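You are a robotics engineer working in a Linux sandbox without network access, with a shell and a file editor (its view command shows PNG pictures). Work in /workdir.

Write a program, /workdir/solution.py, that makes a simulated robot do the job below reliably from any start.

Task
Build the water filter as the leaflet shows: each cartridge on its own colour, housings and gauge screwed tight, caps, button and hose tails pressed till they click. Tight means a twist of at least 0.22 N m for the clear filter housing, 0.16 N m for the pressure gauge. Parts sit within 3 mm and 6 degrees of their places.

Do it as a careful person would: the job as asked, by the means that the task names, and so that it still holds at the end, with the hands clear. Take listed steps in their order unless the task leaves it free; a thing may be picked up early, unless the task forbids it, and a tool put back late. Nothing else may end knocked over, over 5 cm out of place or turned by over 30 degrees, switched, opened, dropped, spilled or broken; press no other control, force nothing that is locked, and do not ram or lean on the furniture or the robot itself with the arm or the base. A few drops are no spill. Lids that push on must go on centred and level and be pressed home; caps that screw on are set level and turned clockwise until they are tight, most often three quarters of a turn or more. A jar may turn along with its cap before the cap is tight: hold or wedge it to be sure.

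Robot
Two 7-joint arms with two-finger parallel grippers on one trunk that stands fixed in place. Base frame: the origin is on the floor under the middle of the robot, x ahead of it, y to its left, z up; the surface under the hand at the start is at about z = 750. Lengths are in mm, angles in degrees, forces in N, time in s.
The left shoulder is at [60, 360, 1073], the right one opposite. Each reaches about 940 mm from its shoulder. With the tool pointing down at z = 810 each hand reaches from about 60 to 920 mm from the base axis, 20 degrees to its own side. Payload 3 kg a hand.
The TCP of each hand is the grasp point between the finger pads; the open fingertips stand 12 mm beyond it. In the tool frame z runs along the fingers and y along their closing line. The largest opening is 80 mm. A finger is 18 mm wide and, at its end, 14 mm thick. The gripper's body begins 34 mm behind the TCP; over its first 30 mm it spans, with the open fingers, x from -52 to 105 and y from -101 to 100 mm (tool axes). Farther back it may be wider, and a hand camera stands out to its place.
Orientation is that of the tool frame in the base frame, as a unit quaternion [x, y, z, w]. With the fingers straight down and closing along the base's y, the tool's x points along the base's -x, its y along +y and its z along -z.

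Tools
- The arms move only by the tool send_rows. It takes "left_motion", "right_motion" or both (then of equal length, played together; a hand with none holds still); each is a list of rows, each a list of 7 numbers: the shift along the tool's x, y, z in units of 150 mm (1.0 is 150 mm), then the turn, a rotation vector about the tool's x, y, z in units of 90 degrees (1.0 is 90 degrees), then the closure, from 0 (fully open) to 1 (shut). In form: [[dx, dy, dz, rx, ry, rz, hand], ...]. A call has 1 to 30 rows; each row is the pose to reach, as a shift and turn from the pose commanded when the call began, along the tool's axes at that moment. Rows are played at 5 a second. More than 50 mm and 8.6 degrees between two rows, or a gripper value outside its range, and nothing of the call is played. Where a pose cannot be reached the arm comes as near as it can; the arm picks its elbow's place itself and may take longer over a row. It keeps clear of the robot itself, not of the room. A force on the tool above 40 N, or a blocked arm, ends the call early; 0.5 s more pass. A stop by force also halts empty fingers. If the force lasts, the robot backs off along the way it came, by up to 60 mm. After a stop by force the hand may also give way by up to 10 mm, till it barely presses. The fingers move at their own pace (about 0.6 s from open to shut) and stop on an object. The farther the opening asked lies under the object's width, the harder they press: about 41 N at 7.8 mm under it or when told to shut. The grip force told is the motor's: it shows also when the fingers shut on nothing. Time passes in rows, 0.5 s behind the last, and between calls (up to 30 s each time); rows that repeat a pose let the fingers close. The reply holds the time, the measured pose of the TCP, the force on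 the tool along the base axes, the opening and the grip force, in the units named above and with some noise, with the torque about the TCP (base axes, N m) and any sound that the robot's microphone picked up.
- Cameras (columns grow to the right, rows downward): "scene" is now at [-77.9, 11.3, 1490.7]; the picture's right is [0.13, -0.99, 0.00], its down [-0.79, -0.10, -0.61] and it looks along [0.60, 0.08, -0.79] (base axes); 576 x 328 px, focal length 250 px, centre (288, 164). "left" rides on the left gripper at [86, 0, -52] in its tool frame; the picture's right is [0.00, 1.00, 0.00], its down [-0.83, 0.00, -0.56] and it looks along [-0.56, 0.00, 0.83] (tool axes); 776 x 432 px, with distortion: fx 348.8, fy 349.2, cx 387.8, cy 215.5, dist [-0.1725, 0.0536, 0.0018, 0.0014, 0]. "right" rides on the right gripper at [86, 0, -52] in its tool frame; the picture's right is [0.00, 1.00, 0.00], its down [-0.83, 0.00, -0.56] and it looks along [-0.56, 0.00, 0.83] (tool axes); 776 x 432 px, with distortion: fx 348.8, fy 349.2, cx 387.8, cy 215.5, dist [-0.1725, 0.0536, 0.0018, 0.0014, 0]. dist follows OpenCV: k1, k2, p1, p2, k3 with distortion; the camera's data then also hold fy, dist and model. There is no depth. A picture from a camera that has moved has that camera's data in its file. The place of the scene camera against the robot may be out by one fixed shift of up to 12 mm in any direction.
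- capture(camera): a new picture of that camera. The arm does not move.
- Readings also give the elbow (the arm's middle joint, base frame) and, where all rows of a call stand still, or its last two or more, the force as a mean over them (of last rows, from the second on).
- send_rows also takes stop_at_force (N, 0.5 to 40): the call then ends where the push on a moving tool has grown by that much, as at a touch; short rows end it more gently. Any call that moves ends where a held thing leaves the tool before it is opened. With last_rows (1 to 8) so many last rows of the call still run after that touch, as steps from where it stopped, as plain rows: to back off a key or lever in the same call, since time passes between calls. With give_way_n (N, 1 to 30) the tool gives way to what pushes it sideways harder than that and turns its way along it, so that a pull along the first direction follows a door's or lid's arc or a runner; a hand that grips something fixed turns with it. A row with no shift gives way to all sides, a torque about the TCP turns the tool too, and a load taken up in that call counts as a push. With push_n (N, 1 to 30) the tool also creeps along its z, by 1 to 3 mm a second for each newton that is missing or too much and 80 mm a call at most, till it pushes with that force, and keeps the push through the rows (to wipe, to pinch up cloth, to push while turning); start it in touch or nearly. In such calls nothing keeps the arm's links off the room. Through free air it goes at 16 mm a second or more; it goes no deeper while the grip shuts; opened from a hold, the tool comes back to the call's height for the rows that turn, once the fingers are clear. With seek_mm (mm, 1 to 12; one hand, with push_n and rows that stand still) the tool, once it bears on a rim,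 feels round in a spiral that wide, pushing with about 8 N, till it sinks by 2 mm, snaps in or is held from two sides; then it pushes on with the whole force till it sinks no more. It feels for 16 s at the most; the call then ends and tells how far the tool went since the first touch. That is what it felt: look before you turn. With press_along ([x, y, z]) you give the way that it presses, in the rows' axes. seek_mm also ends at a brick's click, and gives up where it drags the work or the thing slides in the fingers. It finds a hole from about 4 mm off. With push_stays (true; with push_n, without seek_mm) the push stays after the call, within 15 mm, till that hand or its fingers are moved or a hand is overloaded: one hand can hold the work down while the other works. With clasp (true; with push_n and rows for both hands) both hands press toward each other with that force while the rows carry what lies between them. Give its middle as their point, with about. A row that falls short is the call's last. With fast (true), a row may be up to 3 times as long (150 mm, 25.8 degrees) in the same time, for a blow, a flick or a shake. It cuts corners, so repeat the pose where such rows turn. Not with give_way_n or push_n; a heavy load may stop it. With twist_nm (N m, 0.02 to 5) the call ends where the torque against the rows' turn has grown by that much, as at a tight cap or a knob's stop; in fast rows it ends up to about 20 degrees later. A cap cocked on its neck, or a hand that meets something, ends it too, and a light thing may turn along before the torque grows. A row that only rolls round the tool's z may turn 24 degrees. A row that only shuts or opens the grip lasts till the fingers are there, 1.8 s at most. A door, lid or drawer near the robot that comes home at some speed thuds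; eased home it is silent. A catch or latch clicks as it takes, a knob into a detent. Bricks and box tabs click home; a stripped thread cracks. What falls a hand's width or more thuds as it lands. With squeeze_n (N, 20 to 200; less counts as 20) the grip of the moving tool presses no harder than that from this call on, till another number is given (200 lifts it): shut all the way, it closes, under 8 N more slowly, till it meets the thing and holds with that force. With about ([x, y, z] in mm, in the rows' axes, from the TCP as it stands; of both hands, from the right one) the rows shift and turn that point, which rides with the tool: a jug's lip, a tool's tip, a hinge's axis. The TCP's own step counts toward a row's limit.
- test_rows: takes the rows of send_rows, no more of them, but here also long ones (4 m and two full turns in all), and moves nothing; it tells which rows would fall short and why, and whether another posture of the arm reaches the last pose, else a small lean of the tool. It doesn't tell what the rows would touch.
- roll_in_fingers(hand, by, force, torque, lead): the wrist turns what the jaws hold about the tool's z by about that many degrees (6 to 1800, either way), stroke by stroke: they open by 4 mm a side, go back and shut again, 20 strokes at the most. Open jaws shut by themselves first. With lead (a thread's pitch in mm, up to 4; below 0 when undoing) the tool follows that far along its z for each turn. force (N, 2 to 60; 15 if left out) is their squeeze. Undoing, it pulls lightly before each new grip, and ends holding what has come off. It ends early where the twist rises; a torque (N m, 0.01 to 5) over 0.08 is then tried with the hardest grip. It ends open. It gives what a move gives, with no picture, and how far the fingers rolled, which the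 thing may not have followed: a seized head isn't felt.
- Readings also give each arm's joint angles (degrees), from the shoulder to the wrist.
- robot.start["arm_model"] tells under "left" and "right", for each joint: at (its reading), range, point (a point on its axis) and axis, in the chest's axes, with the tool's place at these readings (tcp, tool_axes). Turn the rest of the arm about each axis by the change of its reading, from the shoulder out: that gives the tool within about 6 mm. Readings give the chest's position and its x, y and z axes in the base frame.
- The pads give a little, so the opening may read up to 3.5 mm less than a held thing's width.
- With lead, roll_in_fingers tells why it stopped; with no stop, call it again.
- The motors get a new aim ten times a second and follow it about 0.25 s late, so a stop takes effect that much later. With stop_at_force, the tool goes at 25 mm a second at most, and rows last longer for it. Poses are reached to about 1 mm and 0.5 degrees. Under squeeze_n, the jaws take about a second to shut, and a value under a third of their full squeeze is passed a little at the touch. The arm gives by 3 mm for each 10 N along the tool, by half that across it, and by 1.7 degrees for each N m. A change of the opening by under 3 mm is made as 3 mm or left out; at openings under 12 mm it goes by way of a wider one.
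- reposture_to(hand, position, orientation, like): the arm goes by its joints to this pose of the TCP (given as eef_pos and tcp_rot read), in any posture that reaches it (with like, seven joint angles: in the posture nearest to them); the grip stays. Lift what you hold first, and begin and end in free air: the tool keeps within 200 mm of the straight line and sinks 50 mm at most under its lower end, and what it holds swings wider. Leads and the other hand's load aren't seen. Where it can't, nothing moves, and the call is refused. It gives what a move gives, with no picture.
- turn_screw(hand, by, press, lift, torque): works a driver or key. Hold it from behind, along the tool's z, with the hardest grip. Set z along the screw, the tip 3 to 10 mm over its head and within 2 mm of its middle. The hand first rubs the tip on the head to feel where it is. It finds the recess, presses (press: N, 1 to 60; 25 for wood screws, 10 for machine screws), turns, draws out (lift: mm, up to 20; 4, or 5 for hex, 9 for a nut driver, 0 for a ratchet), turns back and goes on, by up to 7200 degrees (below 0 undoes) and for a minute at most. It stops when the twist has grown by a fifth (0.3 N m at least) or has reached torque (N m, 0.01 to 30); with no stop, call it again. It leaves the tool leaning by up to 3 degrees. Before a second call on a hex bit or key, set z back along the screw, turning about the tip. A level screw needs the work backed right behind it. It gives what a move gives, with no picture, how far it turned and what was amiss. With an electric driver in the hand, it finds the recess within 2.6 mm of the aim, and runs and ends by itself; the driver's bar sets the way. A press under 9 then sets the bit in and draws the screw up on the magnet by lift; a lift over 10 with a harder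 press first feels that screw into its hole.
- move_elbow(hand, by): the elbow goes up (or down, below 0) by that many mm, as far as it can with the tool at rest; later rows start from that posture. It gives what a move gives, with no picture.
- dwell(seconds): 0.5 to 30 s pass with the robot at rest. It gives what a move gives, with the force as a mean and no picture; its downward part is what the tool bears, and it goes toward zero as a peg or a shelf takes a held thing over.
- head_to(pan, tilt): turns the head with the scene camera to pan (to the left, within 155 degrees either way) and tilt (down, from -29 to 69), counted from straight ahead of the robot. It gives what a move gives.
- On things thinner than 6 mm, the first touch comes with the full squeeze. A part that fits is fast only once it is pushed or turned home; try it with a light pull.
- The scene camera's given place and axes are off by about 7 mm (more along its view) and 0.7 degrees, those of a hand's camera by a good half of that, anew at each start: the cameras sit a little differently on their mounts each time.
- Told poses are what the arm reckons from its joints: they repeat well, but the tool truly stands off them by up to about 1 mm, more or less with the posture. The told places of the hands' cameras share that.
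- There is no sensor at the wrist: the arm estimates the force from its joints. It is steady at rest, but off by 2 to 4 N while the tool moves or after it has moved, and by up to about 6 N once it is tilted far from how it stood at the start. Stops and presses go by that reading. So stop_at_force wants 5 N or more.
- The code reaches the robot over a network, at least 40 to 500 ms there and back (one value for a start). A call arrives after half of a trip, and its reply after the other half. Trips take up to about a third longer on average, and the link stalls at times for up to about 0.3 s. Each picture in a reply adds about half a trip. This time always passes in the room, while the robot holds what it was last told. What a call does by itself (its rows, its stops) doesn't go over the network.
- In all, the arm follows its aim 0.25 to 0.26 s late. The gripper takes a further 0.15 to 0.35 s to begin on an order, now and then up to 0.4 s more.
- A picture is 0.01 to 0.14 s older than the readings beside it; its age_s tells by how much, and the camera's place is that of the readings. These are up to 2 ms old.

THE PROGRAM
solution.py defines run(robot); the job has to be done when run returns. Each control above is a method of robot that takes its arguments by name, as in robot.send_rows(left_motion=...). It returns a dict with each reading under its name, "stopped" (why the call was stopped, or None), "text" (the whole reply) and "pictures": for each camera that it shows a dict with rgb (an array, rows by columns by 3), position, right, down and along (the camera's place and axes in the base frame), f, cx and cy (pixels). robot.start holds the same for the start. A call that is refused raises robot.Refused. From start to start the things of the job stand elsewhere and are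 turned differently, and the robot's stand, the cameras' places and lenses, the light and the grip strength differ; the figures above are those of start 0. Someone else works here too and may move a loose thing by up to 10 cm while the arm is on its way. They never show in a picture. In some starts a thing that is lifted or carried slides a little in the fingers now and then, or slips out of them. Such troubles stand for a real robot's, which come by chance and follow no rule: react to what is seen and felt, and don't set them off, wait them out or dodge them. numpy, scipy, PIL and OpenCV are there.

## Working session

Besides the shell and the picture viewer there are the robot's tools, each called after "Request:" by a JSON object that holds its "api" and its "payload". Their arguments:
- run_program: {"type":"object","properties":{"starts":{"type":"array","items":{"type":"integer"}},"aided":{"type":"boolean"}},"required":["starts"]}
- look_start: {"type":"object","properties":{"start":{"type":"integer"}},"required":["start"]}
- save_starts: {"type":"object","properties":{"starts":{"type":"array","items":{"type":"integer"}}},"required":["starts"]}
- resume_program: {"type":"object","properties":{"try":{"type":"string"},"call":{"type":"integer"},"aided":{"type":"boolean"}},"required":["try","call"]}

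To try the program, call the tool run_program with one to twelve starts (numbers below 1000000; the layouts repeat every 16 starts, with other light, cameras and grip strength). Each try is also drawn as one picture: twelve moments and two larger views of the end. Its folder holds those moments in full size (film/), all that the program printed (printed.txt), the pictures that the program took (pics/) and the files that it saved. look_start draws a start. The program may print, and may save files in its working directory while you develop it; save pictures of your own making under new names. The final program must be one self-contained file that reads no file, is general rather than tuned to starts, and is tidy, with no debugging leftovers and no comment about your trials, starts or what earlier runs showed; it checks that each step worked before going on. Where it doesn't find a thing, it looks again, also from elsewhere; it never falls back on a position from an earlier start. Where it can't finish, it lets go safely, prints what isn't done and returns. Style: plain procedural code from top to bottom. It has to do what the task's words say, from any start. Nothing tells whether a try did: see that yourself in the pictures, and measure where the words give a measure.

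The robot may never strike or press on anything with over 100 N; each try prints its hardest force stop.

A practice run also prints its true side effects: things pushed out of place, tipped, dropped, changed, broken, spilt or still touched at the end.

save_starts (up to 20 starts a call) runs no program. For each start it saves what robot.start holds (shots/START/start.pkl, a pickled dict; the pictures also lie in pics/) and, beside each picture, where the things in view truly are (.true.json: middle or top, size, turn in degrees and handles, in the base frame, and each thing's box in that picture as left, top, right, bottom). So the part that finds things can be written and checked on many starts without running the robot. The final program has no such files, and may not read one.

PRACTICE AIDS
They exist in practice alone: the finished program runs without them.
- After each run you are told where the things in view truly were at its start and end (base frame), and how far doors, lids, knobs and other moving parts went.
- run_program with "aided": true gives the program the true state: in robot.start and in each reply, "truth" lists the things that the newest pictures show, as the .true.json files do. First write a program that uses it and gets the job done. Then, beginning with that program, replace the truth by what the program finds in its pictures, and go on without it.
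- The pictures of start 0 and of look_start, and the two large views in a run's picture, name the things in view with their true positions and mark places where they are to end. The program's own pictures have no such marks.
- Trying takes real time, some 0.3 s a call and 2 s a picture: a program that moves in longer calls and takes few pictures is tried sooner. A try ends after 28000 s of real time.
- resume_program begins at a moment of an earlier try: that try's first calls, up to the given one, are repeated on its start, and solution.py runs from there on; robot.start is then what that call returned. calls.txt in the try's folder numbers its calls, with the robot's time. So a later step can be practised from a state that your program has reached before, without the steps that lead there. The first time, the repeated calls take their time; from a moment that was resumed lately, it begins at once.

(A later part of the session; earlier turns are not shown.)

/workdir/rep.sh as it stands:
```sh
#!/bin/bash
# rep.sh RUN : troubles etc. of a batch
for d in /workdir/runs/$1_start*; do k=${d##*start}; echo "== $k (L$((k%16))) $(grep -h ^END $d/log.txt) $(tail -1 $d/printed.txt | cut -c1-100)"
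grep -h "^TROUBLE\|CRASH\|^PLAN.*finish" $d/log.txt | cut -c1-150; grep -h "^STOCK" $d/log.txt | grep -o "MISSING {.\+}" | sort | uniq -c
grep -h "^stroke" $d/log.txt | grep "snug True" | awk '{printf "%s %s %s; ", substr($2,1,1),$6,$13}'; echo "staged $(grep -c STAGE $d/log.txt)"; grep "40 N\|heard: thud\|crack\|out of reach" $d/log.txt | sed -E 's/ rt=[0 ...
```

Request:
{"api": "run_program", "payload": {"starts": [192,193,194,196,197,199,201,202,203,204,206,207], "aided": true}}

```text
start 192: the program ran to its end; ended at 1531 s after 721 calls; force stops 1, the hardest at 40 N; side effects: none; picture: runs/024_start192/film.png
truly, at the start (base frame, mm): blue filter base middle [564.0, 43.0, 790.0], turned 95.0 degrees; red sealing ring middle [398.0, -250.0, 772.0], turned -90.0 degrees; white sediment cartridge middle [423.0, 427.0, 810.0], turned 132.0 degrees; red sealing ring middle [490.0, -250.0, 772.0], turned -90.0 degrees; black carbon cartridge middle [601.0, 307.0, 810.0], turned -173.0 degrees; red sealing ring middle [582.0, -250.0, 772.0], turned -90.0 degrees; orange resin cartridge middle [418.0, 19.0, 810.0], turned 58.0 degrees; brass hose tail middle [434.0, -84.0, 766.0], turned -46.0 degrees; brass hose tail middle [333.0, -34.0, 761.0], turned -178.0 degrees; yellow air vent button middle [386.0, 319.0, 766.0], turned 132.0 degrees; pressure gauge middle [337.0, -332.0, 766.0], turned 172.0 degrees; green end cap middle [493.0, -142.0, 764.0], turned -58.0 degrees; green end cap middle [367.0, -102.0, 764.0], turned 37.0 degrees; green end cap middle [663.0, -138.0, 757.0], turned 153.0 degrees; clear filter housing middle [354.0, 384.0, 784.0], turned -15.0 degrees; clear filter housing middle [374.0, 119.0, 784.0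], turned -124.0 degrees
truly, at the end (base frame, mm): blue filter base middle [564.0, 44.0, 790.0], turned 95.0 degrees; red sealing ring middle [535.0, 127.0, 790.0], turned -76.0 degrees; white sediment cartridge middle [551.0, -42.0, 856.0], turned 136.0 degrees; red sealing ring middle [543.0, 43.0, 790.0], turned -91.0 degrees; black carbon cartridge middle [543.0, 42.0, 856.0], turned -173.0 degrees; red sealing ring middle [550.0, -42.0, 790.0], turned -92.0 degrees; orange resin cartridge middle [536.0, 127.0, 856.0], turned 58.0 degrees; brass hose tail middle [597.0, 155.0, 806.0], turned 91.0 degrees; brass hose tail middle [616.0, -60.0, 806.0], turned -108.0 degrees; yellow air vent button middle [603.0, 90.0, 796.0], turned 103.0 degrees; pressure gauge middle [610.0, 6.0, 802.0], turned 123.0 degrees; green end cap middle [551.0, -42.0, 909.0], turned -59.0 degrees; green end cap middle [543.0, 42.0, 909.0], turned 37.0 degrees; green end cap middle [536.0, 127.0, 909.0], turned 153.0 degrees; clear filter housing middle [551.0, -43.0, 868.0], turned -141.0 degrees; clear filter housing middle [535.0, 127.0, 868.0], turned -36.0 degrees
Trying again because the housing is not where it was.
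Trying again because the fingers did not get the ring.
Trying again because the ring has slipped.
The water filter is built.

start 193: the program ran to its end; ended at 1477 s after 660 calls; force stops 0; side effects: none; picture: runs/024_start193/film.png
truly, at the start (base frame, mm): blue filter base middle [698.0, 3.0, 789.0], turned 87.0 degrees; red sealing ring middle [486.0, -343.0, 772.0], turned -91.0 degrees; white sediment cartridge middle [571.0, 193.0, 810.0], turned -9.0 degrees; red sealing ring middle [578.0, -345.0, 772.0], turned -91.0 degrees; black carbon cartridge middle [701.0, 192.0, 810.0], turned 42.0 degrees; red sealing ring middle [670.0, -347.0, 772.0], turned -91.0 degrees; orange resin cartridge middle [449.0, 211.0, 810.0], turned 144.0 degrees; brass hose tail middle [580.0, 72.0, 766.0], turned 59.0 degrees; brass hose tail middle [503.0, 10.0, 766.0], turned 149.0 degrees; yellow air vent button middle [519.0, -194.0, 766.0], turned -16.0 degrees; pressure gauge middle [506.0, -75.0, 772.0], turned 164.0 degrees; green end cap middle [586.0, -209.0, 764.0], turned 21.0 degrees; green end cap middle [692.0, -191.0, 764.0], turned -113.0 degrees; clear filter housing middle [470.0, 345.0, 783.0], turned -10.0 degrees; clear filter housing middle [583.0, 326.0, 784.0], turned 104.0 degrees; clear filter housing middle [686.0, 318.0, 784.0], turned 171.0 degrees
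truly, at the end (base frame, mm): blue filter base middle [701.0, 4.0, 789.0], turned 87.0 degrees; red sealing ring middle [684.0, 90.0, 789.0], turned 162.0 degrees; white sediment cartridge middle [678.0, -80.0, 856.0], turned -9.0 degrees; red sealing ring middle [675.0, -80.0, 790.0], turned -91.0 degrees; black carbon cartridge middle [682.0, 5.0, 856.0], turned 42.0 degrees; red sealing ring middle [679.0, 6.0, 790.0], turned -90.0 degrees; orange resin cartridge middle [686.0, 90.0, 856.0], turned 144.0 degrees; brass hose tail middle [749.0, 110.0, 803.0], turned -30.0 degrees; brass hose tail middle [739.0, -106.0, 803.0], turned 119.0 degrees; yellow air vent button middle [746.0, 44.0, 794.0], turned -15.0 degrees; pressure gauge middle [742.0, -41.0, 800.0], turned -121.0 degrees; green end cap middle [688.0, 90.0, 908.0], turned 62.0 degrees; green end cap middle [680.0, -80.0, 908.0], turned 21.0 degrees; green end cap middle [684.0, 5.0, 908.0], turned -114.0 degrees; clear filter housing middle [686.0, 90.0, 868.0], turned 106.0 degrees; clear filter housing middle [678.0, -80.0, 868.0], turned 87.0 degrees
truly, parts that move: clothes peg jaw turns from 0 (shut) to 18 (open) degrees: -0 at the start, -0 to -0 on the way, -0 at the end; clothes peg jaw turns from 0 (shut) to 18 (open) degrees: -0 at the start, -0 to -0 on the way, -0 at the end; clothes peg jaw turns from 0 (shut) to 18 (open) degrees: -0 at the start, -0 to -0 on the way, -0 at the end
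Trying again because the housing is not where it was.
Trying again because the housing is not where it was.
The water filter is built.

start 194: the program ran to its end; ended at 1515 s after 628 calls; force stops 0; side effects: none; picture: runs/024_start194/film.png
truly, at the start (base frame, mm): blue filter base middle [525.0, 12.0, 790.0], turned -91.0 degrees; red sealing ring middle [390.0, -296.0, 772.0], turned -91.0 degrees; white sediment cartridge middle [539.0, 351.0, 810.0], turned -83.0 degrees; red sealing ring middle [482.0, -297.0, 772.0], turned -91.0 degrees; black carbon cartridge middle [653.0, 174.0, 803.0], turned 50.0 degrees; red sealing ring middle [574.0, -298.0, 772.0], turned -91.0 degrees; orange resin cartridge middle [540.0, 202.0, 810.0], turned 25.0 degrees; brass hose tail middle [358.0, 280.0, 766.0], turned 53.0 degrees; brass hose tail middle [417.0, -134.0, 766.0], turned 47.0 degrees; yellow air vent button middle [431.0, 170.0, 766.0], turned 169.0 degrees; pressure gauge middle [414.0, -57.0, 772.0], turned -146.0 degrees; green end cap middle [336.0, -21.0, 763.0], turned 94.0 degrees; green end cap middle [443.0, -177.0, 764.0], turned 54.0 degrees; green end cap middle [660.0, -205.0, 757.0], turned -16.0 degrees; clear filter housing middle [362.0, 72.0, 784.0], turned 55.0 degrees; clear filter housing middle [455.0, 357.0, 784.0], turned -17.0 degrees
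truly, at the end (base frame, mm): blue filter base middle [527.0, 11.0, 790.0], turned -91.0 degrees; red sealing ring middle [548.0, -74.0, 790.0], turned -91.0 degrees; white sediment cartridge middle [550.0, 96.0, 856.0], turned -82.0 degrees; red sealing ring middle [548.0, 10.0, 790.0], turned -88.0 degrees; black carbon cartridge middle [548.0, 10.0, 856.0], turned 50.0 degrees; red sealing ring middle [549.0, 95.0, 790.0], turned -46.0 degrees; orange resin cartridge middle [546.0, -75.0, 856.0], turned 26.0 degrees; brass hose tail middle [482.0, -96.0, 806.0], turned -119.0 degrees; brass hose tail middle [486.0, 119.0, 806.0], turned 92.0 degrees; yellow air vent button middle [483.0, -31.0, 796.0], turned 168.0 degrees; pressure gauge middle [485.0, 54.0, 802.0], turned -146.0 degrees; green end cap middle [546.0, -75.0, 909.0], turned 80.0 degrees; green end cap middle [548.0, 10.0, 909.0], turned 49.0 degrees; clear filter housing middle [549.0, 96.0, 868.0], turned -72.0 degrees; clear filter housing middle [548.0, 11.0, 868.0], turned 109.0 degrees; clear filter housing middle [547.0, -74.0, 868.0], turned 108.0 degrees
Trying again because the cap is not where it was.
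The water filter is built.

start 196: the program ran to its end; ended at 1602 s after 699 calls; force stops 1, the hardest at 40 N; side effects: none; picture: runs/024_start196/film.png
truly, at the start (base frame, mm): blue filter base middle [530.0, 110.0, 790.0], turned -90.0 degrees; red sealing ring middle [398.0, -200.0, 772.0], turned -90.0 degrees; white sediment cartridge middle [497.0, 548.0, 766.0], turned -5.0 degrees; red sealing ring middle [490.0, -200.0, 772.0], turned -90.0 degrees; black carbon cartridge middle [703.0, 412.0, 767.0], turned -84.0 degrees; red sealing ring middle [582.0, -200.0, 772.0], turned -90.0 degrees; orange resin cartridge middle [407.0, 9.0, 810.0], turned -169.0 degrees; brass hose tail middle [405.0, 115.0, 766.0], turned 29.0 degrees; brass hose tail middle [461.0, -53.0, 766.0], turned -86.0 degrees; pressure gauge middle [351.0, 78.0, 772.0], turned -135.0 degrees; green end cap middle [413.0, -55.0, 764.0], turned -162.0 degrees; green end cap middle [332.0, -16.0, 757.0], turned 157.0 degrees; green end cap middle [668.0, -181.0, 757.0], turned -5.0 degrees; clear filter housing middle [327.0, 614.0, 777.0], turned -79.0 degrees; clear filter housing middle [325.0, 219.0, 781.0], turned -127.0 degrees; clear filter housing middle [597.0, 467.0, 784.0], turned -105.0 degrees
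truly, at the end (base frame, mm): blue filter base middle [532.0, 109.0, 790.0], turned -90.0 degrees; red sealing ring middle [552.0, 24.0, 790.0], turned -90.0 degrees; white sediment cartridge middle [554.0, 194.0, 856.0], turned 179.0 degrees; red sealing ring middle [552.0, 109.0, 790.0], turned -88.0 degrees; black carbon cartridge middle [553.0, 108.0, 856.0], turned 30.0 degrees; orange resin cartridge middle [552.0, 24.0, 856.0], turned -168.0 degrees; brass hose tail middle [488.0, 1.0, 806.0], turned -91.0 degrees; yellow air vent button middle [489.0, 67.0, 796.0], turned 144.0 degrees; pressure gauge middle [489.0, 152.0, 802.0], turned -157.0 degrees; green end cap middle [552.0, 24.0, 909.0], turned 157.0 degrees; clear filter housing middle [553.0, 109.0, 868.0], turned -162.0 degrees; clear filter housing middle [553.0, 194.0, 868.0], turned -80.0 degrees; clear filter housing middle [552.0, 24.0, 868.0], turned 84.0 degrees; clothes peg jaw middle [550.0, -579.0, 860.0], turned to -0.0 degrees (shut 0.0, open 18.0); clothes peg middle [561.0, -579.0, 860.0], turned -89.0 degrees; clothes peg middle [549.0, -668.0, 860.0], turned -85.0 degrees
truly, parts that move: clothes peg jaw turns from 0 (shut) to 18 (open) degrees: -0 at the start, -0 to -0 on the way, -0 at the end
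Trying again because the tail is not where it was.
Trying again because the fingers did not get the gauge.
Trying again because the housing is not where it was.
The water filter is built.

start 197: the program ran to its end; ended at 1407 s after 632 calls; force stops 0; side effects: none; picture: runs/024_start197/film.png
truly, at the start (base frame, mm): blue filter base middle [481.0, 51.0, 790.0], turned -78.0 degrees; red sealing ring middle [353.0, -289.0, 772.0], turned -90.0 degrees; white sediment cartridge middle [450.0, 255.0, 810.0], turned 104.0 degrees; red sealing ring middle [445.0, -290.0, 772.0], turned -90.0 degrees; black carbon cartridge middle [565.0, 258.0, 810.0], turned -7.0 degrees; red sealing ring middle [537.0, -290.0, 772.0], turned -90.0 degrees; orange resin cartridge middle [398.0, 268.0, 810.0], turned -13.0 degrees; brass hose tail middle [330.0, 189.0, 766.0], turned -82.0 degrees; brass hose tail middle [333.0, 117.0, 766.0], turned -98.0 degrees; pressure gauge middle [380.0, -151.0, 772.0], turned 86.0 degrees; green end cap middle [329.0, -134.0, 764.0], turned -172.0 degrees; green end cap middle [467.0, -149.0, 764.0], turned 166.0 degrees; green end cap middle [597.0, -200.0, 762.0], turned 164.0 degrees; clear filter housing middle [322.0, 340.0, 784.0], turned 12.0 degrees; clear filter housing middle [431.0, 403.0, 783.0], turned 40.0 degrees; clear filter housing middle [529.0, 380.0, 784.0], turned -22.0 degrees
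truly, at the end (base frame, mm): blue filter base middle [491.0, 37.0, 790.0], turned -78.0 degrees; red sealing ring middle [530.0, -42.0, 790.0], turned -86.0 degrees; white sediment cartridge middle [493.0, 124.0, 856.0], turned 104.0 degrees; red sealing ring middle [511.0, 42.0, 790.0], turned -56.0 degrees; black carbon cartridge middle [512.0, 42.0, 856.0], turned -7.0 degrees; red sealing ring middle [493.0, 125.0, 790.0], turned -28.0 degrees; orange resin cartridge middle [530.0, -41.0, 856.0], turned -13.0 degrees; brass hose tail middle [472.0, -78.0, 806.0], turned -108.0 degrees; yellow air vent button middle [458.0, -14.0, 796.0], turned 113.0 degrees; pressure gauge middle [440.0, 69.0, 802.0], turned 86.0 degrees; green end cap middle [530.0, -41.0, 909.0], turned -47.0 degrees; clear filter housing middle [530.0, -41.0, 868.0], turned -72.0 degrees; clear filter housing middle [512.0, 42.0, 868.0], turned 107.0 degrees; clear filter housing middle [494.0, 125.0, 868.0], turned 108.0 degrees; clothes peg jaw middle [500.0, -679.0, 860.0], turned to -0.0 degrees (shut 0.0, open 18.0); clothes peg middle [511.0, -679.0, 860.0], turned -89.0 degrees
truly, parts that move: clothes peg jaw turns from 0 (shut) to 18 (open) degrees: -0 at the start, -0 to -0 on the way, -0 at the end
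Trying again because the fingers do not come away from the ring.
The water filter is built.

start 199: the program ran to its end; ended at 1585 s after 696 calls; force stops 0; side effects: none; picture: runs/024_start199/film.png
truly, at the start (base frame, mm): blue filter base middle [530.0, 10.0, 790.0], turned -90.0 degrees; red sealing ring middle [398.0, -300.0, 772.0], turned -90.0 degrees; white sediment cartridge middle [541.0, 197.0, 810.0], turned 154.0 degrees; red sealing ring middle [490.0, -300.0, 772.0], turned -90.0 degrees; black carbon cartridge middle [613.0, 224.0, 810.0], turned -163.0 degrees; red sealing ring middle [582.0, -300.0, 772.0], turned -90.0 degrees; orange resin cartridge middle [503.0, 294.0, 810.0], turned -145.0 degrees; brass hose tail middle [360.0, 256.0, 766.0], turned -177.0 degrees; pressure gauge middle [415.0, -9.0, 772.0], turned 50.0 degrees; green end cap middle [372.0, -96.0, 764.0], turned -49.0 degrees; green end cap middle [508.0, -154.0, 764.0], turned 71.0 degrees; green end cap middle [663.0, -236.0, 757.0], turned 101.0 degrees; clear filter housing middle [396.0, 393.0, 783.0], turned 36.0 degrees; clear filter housing middle [411.0, 79.0, 785.0], turned -152.0 degrees; clear filter housing middle [641.0, 399.0, 777.0], turned 150.0 degrees; filter parts board middle [490.0, 10.0, 761.0], turned -90.0 degrees
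truly, at the end (base frame, mm): blue filter base middle [532.0, 8.0, 790.0], turned -90.0 degrees; red sealing ring middle [553.0, -78.0, 790.0], turned -91.0 degrees; white sediment cartridge middle [554.0, 93.0, 856.0], turned 154.0 degrees; red sealing ring middle [553.0, 9.0, 790.0], turned -87.0 degrees; black carbon cartridge middle [552.0, 8.0, 856.0], turned -164.0 degrees; red sealing ring middle [553.0, 92.0, 790.0], turned -43.0 degrees; orange resin cartridge middle [552.0, -77.0, 856.0], turned -144.0 degrees; brass hose tail middle [488.0, -99.0, 806.0], turned 106.0 degrees; yellow air vent button middle [489.0, -34.0, 796.0], turned -46.0 degrees; pressure gauge middle [489.0, 51.0, 802.0], turned 68.0 degrees; green end cap middle [553.0, 8.0, 909.0], turned -49.0 degrees; green end cap middle [552.0, -77.0, 909.0], turned 71.0 degrees; clear filter housing middle [553.0, 8.0, 868.0], turned 109.0 degrees; clear filter housing middle [553.0, 93.0, 868.0], turned -152.0 degrees; clear filter housing middle [552.0, -77.0, 868.0], turned 97.0 degrees; clothes peg jaw middle [550.0, -679.0, 860.0], turned to -0.0 degrees (shut 0.0, open 18.0)
truly, parts that move: clothes peg jaw turns from 0 (shut) to 18 (open) degrees: -0 at the start, -0 to -0 on the way, -0 at the end; clothes peg jaw turns from 0 (shut) to 18 (open) degrees: -0 at the start, -0 to -0 on the way, -0 at the end; clothes peg jaw turns from 0 (shut) to 18 (open) degrees: -0 at the start, -0 to -0 on the way, -0 at the end
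Trying again because the black has slipped.
The water filter is built.

start 201: the program ran to its end; ended at 1779 s after 775 calls; force stops 1, the hardest at 40 N; side effects: none; picture: runs/024_start201/film.png
truly, at the start (base frame, mm): blue filter base middle [530.0, 110.0, 790.0], turned -90.0 degrees; red sealing ring middle [398.0, -200.0, 772.0], turned -90.0 degrees; white sediment cartridge middle [398.0, 203.0, 810.0], turned -95.0 degrees; red sealing ring middle [490.0, -200.0, 772.0], turned -90.0 degrees; black carbon cartridge middle [616.0, 292.0, 810.0], turned 164.0 degrees; red sealing ring middle [582.0, -200.0, 772.0], turned -90.0 degrees; orange resin cartridge middle [422.0, 277.0, 810.0], turned -17.0 degrees; pressure gauge middle [377.0, 111.0, 772.0], turned -34.0 degrees; green end cap middle [335.0, -53.0, 761.0], turned -160.0 degrees; green end cap middle [432.0, -62.0, 764.0], turned -78.0 degrees; green end cap middle [609.0, -89.0, 764.0], turned 135.0 degrees; clear filter housing middle [401.0, 400.0, 785.0], turned 79.0 degrees; clear filter housing middle [495.0, 288.0, 833.0], turned 86.0 degrees; clear filter housing middle [620.0, 390.0, 784.0], turned 63.0 degrees; filter parts board middle [490.0, 110.0, 761.0], turned -90.0 degrees; water filter leaflet middle [812.0, 124.0, 883.0], turned -90.0 degrees
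truly, at the end (base frame, mm): blue filter base middle [535.0, 114.0, 790.0], turned -90.0 degrees; red sealing ring middle [556.0, 29.0, 790.0], turned -90.0 degrees; white sediment cartridge middle [556.0, 199.0, 856.0], turned -78.0 degrees; red sealing ring middle [556.0, 114.0, 790.0], turned -91.0 degrees; black carbon cartridge middle [556.0, 114.0, 856.0], turned 165.0 degrees; orange resin cartridge middle [556.0, 30.0, 856.0], turned -179.0 degrees; brass hose tail middle [492.0, 6.0, 806.0], turned -86.0 degrees; yellow air vent button middle [492.0, 72.0, 796.0], turned -46.0 degrees; pressure gauge middle [492.0, 157.0, 802.0], turned -78.0 degrees; green end cap middle [556.0, 30.0, 909.0], turned 167.0 degrees; clear filter housing middle [556.0, 29.0, 868.0], turned 107.0 degrees; clear filter housing middle [556.0, 199.0, 868.0], turned 75.0 degrees; clear filter housing middle [556.0, 114.0, 868.0], turned 107.0 degrees; clothes peg jaw middle [550.0, -579.0, 860.0], turned to -0.0 degrees (shut 0.0, open 18.0); clothes peg middle [561.0, -579.0, 860.0], turned -89.0 degrees; clothes peg middle [549.0, -668.0, 860.0], turned -85.0 degrees
truly, parts that move: clothes peg jaw turns from 0 (shut) to 18 (open) degrees: -0 at the start, -0 to -0 on the way, -0 at the end; clothes peg jaw turns from 0 (shut) to 18 (open) degrees: -0 at the start, -0 to -0 on the way, -0 at the end; clothes peg jaw turns from 0 (shut) to 18 (open) degrees: -0 at the start, -0 to -0 on the way, -0 at the end
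Trying again because the fingers did not get the gauge.
Trying again because the orange has slipped.
Trying again because reposture_to was refused: it found no way there; nothing moved.
Trying again because the gauge is not where it was.
Trying again because the fingers do not get down beside the orange.
Trying again because the orange is not where it was.
The water filter is built.

start 202: the program ran to its end; ended at 1470 s after 609 calls; force stops 0; side effects: none; picture: runs/024_start202/film.png
truly, at the start (base frame, mm): blue filter base middle [656.0, 37.0, 790.0], turned -92.0 degrees; red sealing ring middle [498.0, -250.0, 772.0], turned -90.0 degrees; white sediment cartridge middle [528.0, 486.0, 766.0], turned 0.0 degrees; red sealing ring middle [590.0, -250.0, 772.0], turned -90.0 degrees; black carbon cartridge middle [730.0, 309.0, 810.0], turned 72.0 degrees; red sealing ring middle [682.0, -250.0, 772.0], turned -90.0 degrees; orange resin cartridge middle [457.0, -14.0, 810.0], turned 32.0 degrees; brass hose tail middle [504.0, 147.0, 766.0], turned -58.0 degrees; brass hose tail middle [432.0, -214.0, 762.0], turned 179.0 degrees; yellow air vent button middle [553.0, 255.0, 766.0], turned 176.0 degrees; pressure gauge middle [467.0, -111.0, 772.0], turned 123.0 degrees; green end cap middle [515.0, 195.0, 764.0], turned -22.0 degrees; green end cap middle [559.0, -142.0, 764.0], turned 92.0 degrees; green end cap middle [746.0, -160.0, 761.0], turned 61.0 degrees; clear filter housing middle [477.0, 356.0, 785.0], turned 6.0 degrees; clear filter housing middle [616.0, 339.0, 785.0], turned 16.0 degrees
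truly, at the end (base frame, mm): blue filter base middle [659.0, 38.0, 790.0], turned -92.0 degrees; red sealing ring middle [676.0, -47.0, 790.0], turned -90.0 degrees; white sediment cartridge middle [683.0, 123.0, 856.0], turned -90.0 degrees; red sealing ring middle [680.0, 38.0, 790.0], turned -94.0 degrees; black carbon cartridge middle [680.0, 37.0, 856.0], turned 72.0 degrees; red sealing ring middle [683.0, 122.0, 790.0], turned -93.0 degrees; orange resin cartridge middle [677.0, -48.0, 856.0], turned 32.0 degrees; brass hose tail middle [620.0, 147.0, 806.0], turned 118.0 degrees; brass hose tail middle [612.0, -68.0, 806.0], turned -84.0 degrees; yellow air vent button middle [614.0, -3.0, 796.0], turned 175.0 degrees; pressure gauge middle [617.0, 82.0, 802.0], turned 18.0 degrees; green end cap middle [683.0, 123.0, 909.0], turned -21.0 degrees; green end cap middle [680.0, 37.0, 909.0], turned 92.0 degrees; green end cap middle [677.0, -48.0, 909.0], turned 58.0 degrees; clear filter housing middle [683.0, 122.0, 868.0], turned -55.0 degrees; clear filter housing middle [677.0, -48.0, 868.0], turned 80.0 degrees
The water filter is built.

start 203: the program ran to its end; ended at 1606 s after 712 calls; force stops 1, the hardest at 40 N; side effects: none; picture: runs/024_start203/film.png
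truly, at the start (base frame, mm): blue filter base middle [581.0, -101.0, 790.0], turned 91.0 degrees; red sealing ring middle [406.0, -412.0, 772.0], turned -91.0 degrees; white sediment cartridge middle [421.0, -181.0, 810.0], turned 84.0 degrees; red sealing ring middle [498.0, -413.0, 772.0], turned -91.0 degrees; black carbon cartridge middle [611.0, 74.0, 810.0], turned 59.0 degrees; red sealing ring middle [590.0, -415.0, 772.0], turned -91.0 degrees; orange resin cartridge middle [510.0, 132.0, 810.0], turned 42.0 degrees; brass hose tail middle [381.0, -21.0, 766.0], turned -137.0 degrees; brass hose tail middle [341.0, -162.0, 761.0], turned -138.0 degrees; yellow air vent button middle [362.0, -111.0, 766.0], turned 130.0 degrees; pressure gauge middle [411.0, 37.0, 772.0], turned -173.0 degrees; green end cap middle [336.0, -201.0, 757.0], turned 58.0 degrees; green end cap middle [497.0, -273.0, 764.0], turned -11.0 degrees; green end cap middle [637.0, -290.0, 764.0], turned 58.0 degrees; clear filter housing middle [397.0, 198.0, 784.0], turned 26.0 degrees; clear filter housing middle [495.0, 233.0, 784.0], turned -62.0 degrees
truly, at the end (base frame, mm): blue filter base middle [581.0, -99.0, 790.0], turned 92.0 degrees; red sealing ring middle [557.0, -16.0, 790.0], turned -92.0 degrees; white sediment cartridge middle [563.0, -185.0, 856.0], turned 83.0 degrees; red sealing ring middle [559.0, -100.0, 790.0], turned -90.0 degrees; black carbon cartridge middle [560.0, -101.0, 856.0], turned 59.0 degrees; red sealing ring middle [562.0, -185.0, 790.0], turned -92.0 degrees; orange resin cartridge middle [557.0, -15.0, 856.0], turned 43.0 degrees; brass hose tail middle [628.0, -205.0, 806.0], turned 152.0 degrees; brass hose tail middle [620.0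, 10.0, 806.0], turned 34.0 degrees; yellow air vent button middle [622.0, -55.0, 796.0], turned 147.0 degrees; pressure gauge middle [625.0, -140.0, 802.0], turned 109.0 degrees; green end cap middle [557.0, -15.0, 909.0], turned 58.0 degrees; green end cap middle [563.0, -185.0, 909.0], turned -11.0 degrees; green end cap middle [560.0, -101.0, 909.0], turned 58.0 degrees; clear filter housing middle [560.0, -100.0, 868.0], turned -72.0 degrees; clear filter housing middle [563.0, -185.0, 868.0], turned 87.0 degrees
Trying again because the tail has slipped.
Trying again because the tail does not click.
Trying again because the gauge is not where it was.
Trying again because the housing is not where it was.
Trying again because the housing is not where it was.
The water filter is built.

start 204: the program ran to its end; ended at 1526 s after 691 calls; force stops 1, the hardest at 40 N; side effects: none; picture: runs/024_start204/film.png
truly, at the start (base frame, mm): blue filter base middle [537.0, 19.0, 790.0], turned -89.0 degrees; red sealing ring middle [410.0, -294.0, 772.0], turned -89.0 degrees; white sediment cartridge middle [512.0, 256.0, 810.0], turned -178.0 degrees; red sealing ring middle [502.0, -292.0, 772.0], turned -89.0 degrees; black carbon cartridge middle [632.0, 188.0, 810.0], turned -79.0 degrees; red sealing ring middle [594.0, -290.0, 772.0], turned -89.0 degrees; orange resin cartridge middle [499.0, 206.0, 810.0], turned 1.0 degrees; brass hose tail middle [458.0, 204.0, 766.0], turned -68.0 degrees; brass hose tail middle [417.0, 154.0, 766.0], turned -47.0 degrees; pressure gauge middle [332.0, -220.0, 764.0], turned -3.0 degrees; green end cap middle [367.0, -145.0, 764.0], turned -115.0 degrees; green end cap middle [404.0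, -193.0, 764.0], turned 146.0 degrees; green end cap middle [605.0, -178.0, 764.0], turned -165.0 degrees; clear filter housing middle [414.0, 356.0, 784.0], turned -99.0 degrees; clear filter housing middle [367.0, 41.0, 784.0], turned -146.0 degrees; clear filter housing middle [617.0, 276.0, 784.0], turned -78.0 degrees
truly, at the end (base frame, mm): blue filter base middle [538.0, 18.0, 790.0], turned -89.0 degrees; red sealing ring middle [560.0, -67.0, 790.0], turned -71.0 degrees; white sediment cartridge middle [558.0, 104.0, 856.0], turned -178.0 degrees; red sealing ring middle [558.0, 18.0, 790.0], turned -86.0 degrees; black carbon cartridge middle [558.0, 19.0, 856.0], turned -78.0 degrees; red sealing ring middle [558.0, 103.0, 790.0], turned -94.0 degrees; orange resin cartridge middle [560.0, -67.0, 856.0], turned 2.0 degrees; brass hose tail middle [496.0, -91.0, 806.0], turned -92.0 degrees; yellow air vent button middle [495.0, -25.0, 796.0], turned -89.0 degrees; pressure gauge middle [494.0, 60.0, 802.0], turned -4.0 degrees; green end cap middle [558.0, 19.0, 909.0], turned -113.0 degrees; green end cap middle [560.0, -67.0, 909.0], turned -155.0 degrees; clear filter housing middle [560.0, -67.0, 868.0], turned 130.0 degrees; clear filter housing middle [557.0, 103.0, 868.0], turned -80.0 degrees; clear filter housing middle [559.0, 18.0, 868.0], turned 64.0 degrees; clothes peg jaw middle [550.0, -679.0, 860.0], turned to -0.0 degrees (shut 0.0, open 18.0)
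truly, parts that move: clothes peg jaw turns from 0 (shut) to 18 (open) degrees: -0 at the start, -0 to -0 on the way, -0 at the end
Trying again because reposture_to was refused: it found no way there; nothing moved.
Trying again because the gauge is not where it was.
Trying again because the gauge is not where it was.
Trying again because the gauge is not where it was.
Trying again because the fingers did not get the cap.
The water filter is built.

start 206: the program ran to its end; ended at 1381 s after 645 calls; force stops 1, the hardest at 40 N; side effects: none; picture: runs/024_start206/film.png
truly, at the start (base frame, mm): blue filter base middle [480.0, 60.0, 790.0], turned -90.0 degrees; red sealing ring middle [348.0, -250.0, 772.0], turned -90.0 degrees; white sediment cartridge middle [440.0, 272.0, 810.0], turned -90.0 degrees; red sealing ring middle [440.0, -250.0, 772.0], turned -90.0 degrees; black carbon cartridge middle [607.0, 209.0, 803.0], turned 68.0 degrees; red sealing ring middle [532.0, -250.0, 772.0], turned -90.0 degrees; orange resin cartridge middle [383.0, 268.0, 810.0], turned 13.0 degrees; brass hose tail middle [451.0, 473.0, 758.0], turned -120.0 degrees; brass hose tail middle [308.0, 87.0, 766.0], turned 29.0 degrees; pressure gauge middle [343.0, 205.0, 772.0], turned 28.0 degrees; green end cap middle [290.0, -108.0, 763.0], turned 105.0 degrees; green end cap middle [299.0, -166.0, 764.0], turned 44.0 degrees; green end cap middle [563.0, -133.0, 764.0], turned 128.0 degrees; clear filter housing middle [308.0, 307.0, 785.0], turned -27.0 degrees; clear filter housing middle [465.0, 343.0, 785.0], turned -28.0 degrees; clear filter housing middle [623.0, 379.0, 777.0], turned 112.0 degrees
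truly, at the end (base frame, mm): blue filter base middle [480.0, 64.0, 790.0], turned -93.0 degrees; red sealing ring middle [498.0, -22.0, 790.0], turned -91.0 degrees; white sediment cartridge middle [505.0, 148.0, 856.0], turned -92.0 degrees; red sealing ring middle [501.0, 64.0, 790.0], turned -78.0 degrees; black carbon cartridge middle [501.0, 63.0, 856.0], turned 65.0 degrees; orange resin cartridge middle [497.0, -22.0, 856.0], turned 11.0 degrees; brass hose tail middle [432.0, -42.0, 806.0], turned 177.0 degrees; brass hose tail middle [442.0, 174.0, 806.0], turned -108.0 degrees; yellow air vent button middle [435.0, 23.0, 796.0], turned 88.0 degrees; pressure gauge middle [439.0, 108.0, 802.0], turned 40.0 degrees; green end cap middle [497.0, -22.0, 909.0], turned 91.0 degrees; clear filter housing middle [497.0, -22.0, 868.0], turned -51.0 degrees; clear filter housing middle [505.0, 148.0, 868.0], turned 55.0 degrees; clear filter housing middle [501.0, 63.0, 868.0], turned 104.0 degrees; clothes peg jaw middle [500.0, -629.0, 860.0], turned to -0.0 degrees (shut 0.0, open 18.0); clothes peg middle [511.0, -629.0, 860.0], turned -89.0 degrees
truly, parts that move: clothes peg jaw turns from 0 (shut) to 18 (open) degrees: -0 at the start, -0 to -0 on the way, -0 at the end
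Trying again because reposture_to was refused: it found no way there; nothing moved.
Trying again because the housing is not where it was.
The water filter is built.

start 207: the program ran to its end; ended at 1415 s after 661 calls; force stops 2, the hardest at 40 N; side effects: none; picture: runs/024_start207/film.png
truly, at the start (base frame, mm): blue filter base middle [528.0, -99.0, 790.0], turned -1.0 degrees; red sealing ring middle [392.0, -388.0, 772.0], turned -90.0 degrees; white sediment cartridge middle [349.0, 15.0, 810.0], turned 104.0 degrees; red sealing ring middle [484.0, -388.0, 772.0], turned -90.0 degrees; black carbon cartridge middle [553.0, 160.0, 810.0], turned 22.0 degrees; red sealing ring middle [576.0, -389.0, 772.0], turned -90.0 degrees; orange resin cartridge middle [527.0, 255.0, 810.0], turned -168.0 degrees; brass hose tail middle [425.0, 214.0, 766.0], turned -18.0 degrees; brass hose tail middle [409.0, 88.0, 766.0], turned -65.0 degrees; yellow air vent button middle [526.0, -269.0, 766.0], turned 68.0 degrees; pressure gauge middle [345.0, 191.0, 772.0], turned -115.0 degrees; green end cap middle [373.0, -222.0, 764.0], turned -168.0 degrees; green end cap middle [484.0, -244.0, 764.0], turned -171.0 degrees; green end cap middle [654.0, -385.0, 757.0], turned 56.0 degrees; clear filter housing middle [356.0, 266.0, 784.0], turned -60.0 degrees; clear filter housing middle [453.0, 275.0, 833.0], turned -179.0 degrees
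truly, at the end (base frame, mm): blue filter base middle [532.0, -99.0, 789.0], turned -2.0 degrees; red sealing ring middle [617.0, -81.0, 788.0], turned -92.0 degrees; white sediment cartridge middle [448.0, -75.0, 856.0], turned 102.0 degrees; red sealing ring middle [533.0, -77.0, 789.0], turned -94.0 degrees; black carbon cartridge middle [533.0, -78.0, 855.0], turned 21.0 degrees; red sealing ring middle [447.0, -75.0, 790.0], turned -88.0 degrees; orange resin cartridge middle [618.0, -81.0, 855.0], turned -169.0 degrees; brass hose tail middle [638.0, -145.0, 804.0], turned 118.0 degrees; brass hose tail middle [423.0, -138.0, 806.0], turned 86.0 degrees; yellow air vent button middle [573.0, -143.0, 795.0], turned 69.0 degrees; pressure gauge middle [488.0, -140.0, 802.0], turned -34.0 degrees; green end cap middle [618.0, -81.0, 907.0], turned -169.0 degrees; green end cap middle [534.0, -78.0, 908.0], turned -172.0 degrees; green end cap middle [449.0, -75.0, 908.0], turned 56.0 degrees; clear filter housing middle [533.0, -78.0, 867.0], turned -120.0 degrees; clear filter housing middle [448.0, -75.0, 868.0], turned 172.0 degrees
Trying again because the housing does not come free.
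The water filter is built.
```

```bash
cd /workdir; cp -r src src_024; ./rep.sh 024
```

```text
== 192 (L0) END 1531.4 cpu 157.89 The water filter is built.
TROUBLE #38 the housing is not where it was
TROUBLE #360 the fingers did not get the ring
TROUBLE #378 the ring has slipped
g 1466.12 0.45; h 1121.93 0.77; h 1121.11 0.76; h 1122.05 0.53; staged 5
#342 sen t=743.5 squee=20 R1 [490.4 -224.8 784.6]  STOP row 1 (right hand): F passed its limit at 40 N; cp is now the measured one
== 193 (L1) END 1477.4 cpu 146.45 The water filter is built.
TROUBLE #547 the housing is not where it was
TROUBLE #560 the housing is not where it was
g 1466.84 0.47; h 1121.64 0.5; h 1121.38 0.65; h 1121.44 0.54; staged 3
== 194 (L2) END 1515.0 cpu 149.32 The water filter is built.
TROUBLE #323 the cap is not where it was
g 1461.07 0.52; h 1120.86 0.63; h 1120.66 0.53; h 1120.98 0.63; staged 2
== 196 (L4) END 1602.1 cpu 177.89 The water filter is built.
TROUBLE #76 the tail is not where it was
TROUBLE #170 the fingers did not get the gauge
TROUBLE #612 the housing is not where it was
g 1464.56 0.59; h 1120.3 0.49; h 1119.72 0.5; h 1120.25 0.59; staged 5
#299 sen t=697.7 squee=20 R1 [415.7 -182.1 784.5]  STOP row 1 (right hand): F passed its limit at 40 N; cp is now the measured one
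== 197 (L5) END 1407.0 cpu 152.88 The water filter is built.
TROUBLE #265 the fingers do not come away from the ring
PLAN #274 finish ('ring', 'orange')
g 1464.19 0.51; h 1121.47 0.58; h 1120.05 0.61; h 1121.32 0.53; staged 2
== 199 (L7) END 1585.3 cpu 157.98 The water filter is built.
TROUBLE #382 the black has slipped
g 1462.51 0.5; h 1119.92 0.5; h 1120.14 0.46; h 1120.55 0.62; staged 5
#77 sen t=213.3  R30 [422.9 -184.2 833.5]   right hand out of reach,approached as far as the arm can: row 8 (row 8: joint 3 at its
#78 sen t=215.6  R9 [423.3 -184.3 986.2]   right hand out of reach,approached as far as the arm can: row 7 (row 7: joint 5,6 at it
#79 sen t=216.4  R3 [422.6 -184.9 987.7]   right hand out of reach,approached as far as the arm can: row 1 (row 1: joint 5,6 at it
#80 sen t=217.3  R2 [422.8 -184.8 990.0]   right hand out of reach,approached as far as the arm can: row 1 (row 1: joint 5,6 at it
== 201 (L9) END 1779.4 cpu 196.19 The water filter is built.
TROUBLE #138 the fingers did not get the gauge
TROUBLE #153 the orange has slipped
TROUBLE #172 reposture_to was refused: it found no way there; nothing moved
TROUBLE #239 the gauge is not where it was
TROUBLE #380 the fingers do not get down beside the orange
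TROUBLE #437 the orange is not where it was
g 1462.39 0.86; h 1120.54 0.63; h 1120.63 0.65; h 1120.44 0.74; staged 11
#129 sen t=328.0  R29 [346.5 288.1 933.3]   right hand out of reach,approached as far as the arm can: row 26 (row 26: the arm woul
#130 sen t=329.4  R5 [346.3 287.1 1013.3]   right hand out of reach,approached as far as the arm can: row 4 (row 4: the arm would 
#131 sen t=330.2  R2 [346.3 287.2 1014.6]   right hand out of reach,approached as far as the arm can: row 1 (row 1: the arm would 
#169 sen t=448.1  R30 [385.9 190.1 867.6]   right hand out of reach,approached as far as the arm can: row 14 (row 14: the arm is s
#170 sen t=449.6  R7 [384.7 188.5 941.1]   right hand out of reach,approached as far as the arm can: row 4 (row 4: the arm is stre
#171 sen t=450.6  R4 [383.3 187.2 954.4]   right hand out of reach,approached as far as the arm can: row 1 (row 1: the arm is stre
#172 sen t=451.8  R7 [382.8 186.8 968.4]   right hand out of reach,approached as far as the arm can: row 1 (row 1: the arm is stre
#350 sen t=858.7  R6 [551.6 227.7 835.9]   right hand out of reach,approached as far as the arm can: row 4 (row 4: the arm is stre
#351 sen t=859.8  R3 [550.7 230.1 853.7]   right hand out of reach,approached as far as the arm can: row 2 (row 2: the arm is stre
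#353 sen t=863.1  R21 [550.1 228.8 916.1]   right hand out of reach,approached as far as the arm can: row 3 (row 3: the arm is str
#354 sen t=864.1  R5 [548.2 226.8 940.7]   right hand out of reach,approached as far as the arm can: row 2 (row 2: the arm is stre
#360 sen t=877.5 stop_=7 R16 [500.4 -225.1 785.1]  STOP row 16 (right hand): F passed its limit at 40 N; cp is now the measured on
== 202 (L10) END 1470.3 cpu 146.79 The water filter is built.
g 1463.22 0.67; h 1120.59 0.74; h 1121.06 0.67; h 1121.09 0.61; staged 1
== 203 (L11) END 1606.4 cpu 181.77 The water filter is built.
TROUBLE #144 the tail has slipped
TROUBLE #191 the tail does not click
PLAN #198 finish ('tail', 'out')
TROUBLE #217 the gauge is not where it was
TROUBLE #617 the housing is not where it was
TROUBLE #626 the housing is not where it was
      1 MISSING {'gauge': 1}
g 1462.45 0.37; h 1122.92 0.58; h 1120.56 0.45; h 1121.35 0.57; staged 5
#349 sen t=823.9 squee=20 R1 [428.3 -423.8 784.7]  STOP row 1 (right hand): F passed its limit at 40 N; cp is now the measured one
== 204 (L12) END 1525.7 cpu 172.52 The water filter is built.
TROUBLE #39 reposture_to was refused: it found no way there; nothing moved
TROUBLE #182 the gauge is not where it was
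TROUBLE #192 the gauge is not where it was
TROUBLE #201 the gauge is not where it was
TROUBLE #396 the fingers did not get the cap
g 1462.15 0.55; h 1120.2 0.58; h 1120.52 0.61; h 1120.4 0.74; staged 8
#36 sen t=106.4  R30 [291.7 307.2 945.9]   right hand out of reach,approached as far as the arm can: row 25 (row 25: the arm would
#41 sen t=114.9  R10 [290.3 308.4 1054.1]   right hand out of reach,approached as far as the arm can: row 4 (row 4: the arm would 
#328 sen t=762.4 squee=20 R1 [432.3 -281.6 784.7]  STOP row 1 (right hand): F passed its limit at 40 N; cp is now the measured one
== 206 (L14) END 1380.7 cpu 156.37 The water filter is built.
TROUBLE #364 reposture_to was refused: it found no way there; nothing moved
TROUBLE #399 the housing is not where it was
g 1466.29 0.42; h 1119.62 0.54; h 1121.02 0.7; h 1120.37 0.73; staged 2
#230 sen t=509.1 squee=20 R1 [459.9 -231.2 784.9]  STOP row 1 (right hand): F passed its limit at 40 N; cp is now the measured one
#361 sen t=776.2  L20 [304.7 -77.6 802.2]   left hand out of reach,approached as far as the arm can: row 11 (row 11: joint 3,5 at 
#366 sen t=785.2  L21 [310.8 -68.3 974.6]   left hand out of reach,approached as far as the arm can: row 8 (row 8: joint 6 at its 
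== 207 (L15) END 1414.5 cpu 171.04 The water filter is built.
TROUBLE #571 the housing does not come free
      1 MISSING {'white': 1}
g 1462.68 0.93; h 1121.09 0.48; h 1119.44 0.95; h 1133.89 0.57; staged 2
#290 sen t=664.2 squee=20 R1 [502.8 -404.1 784.8]  STOP row 1 (right hand): F passed its limit at 40 N; cp is now the measured one
#307 sen t=694.6 squee=20 R1 [414.7 -399.3 784.9]  STOP row 1 (right hand): F passed its limit at 40 N; cp is now the measured one
```

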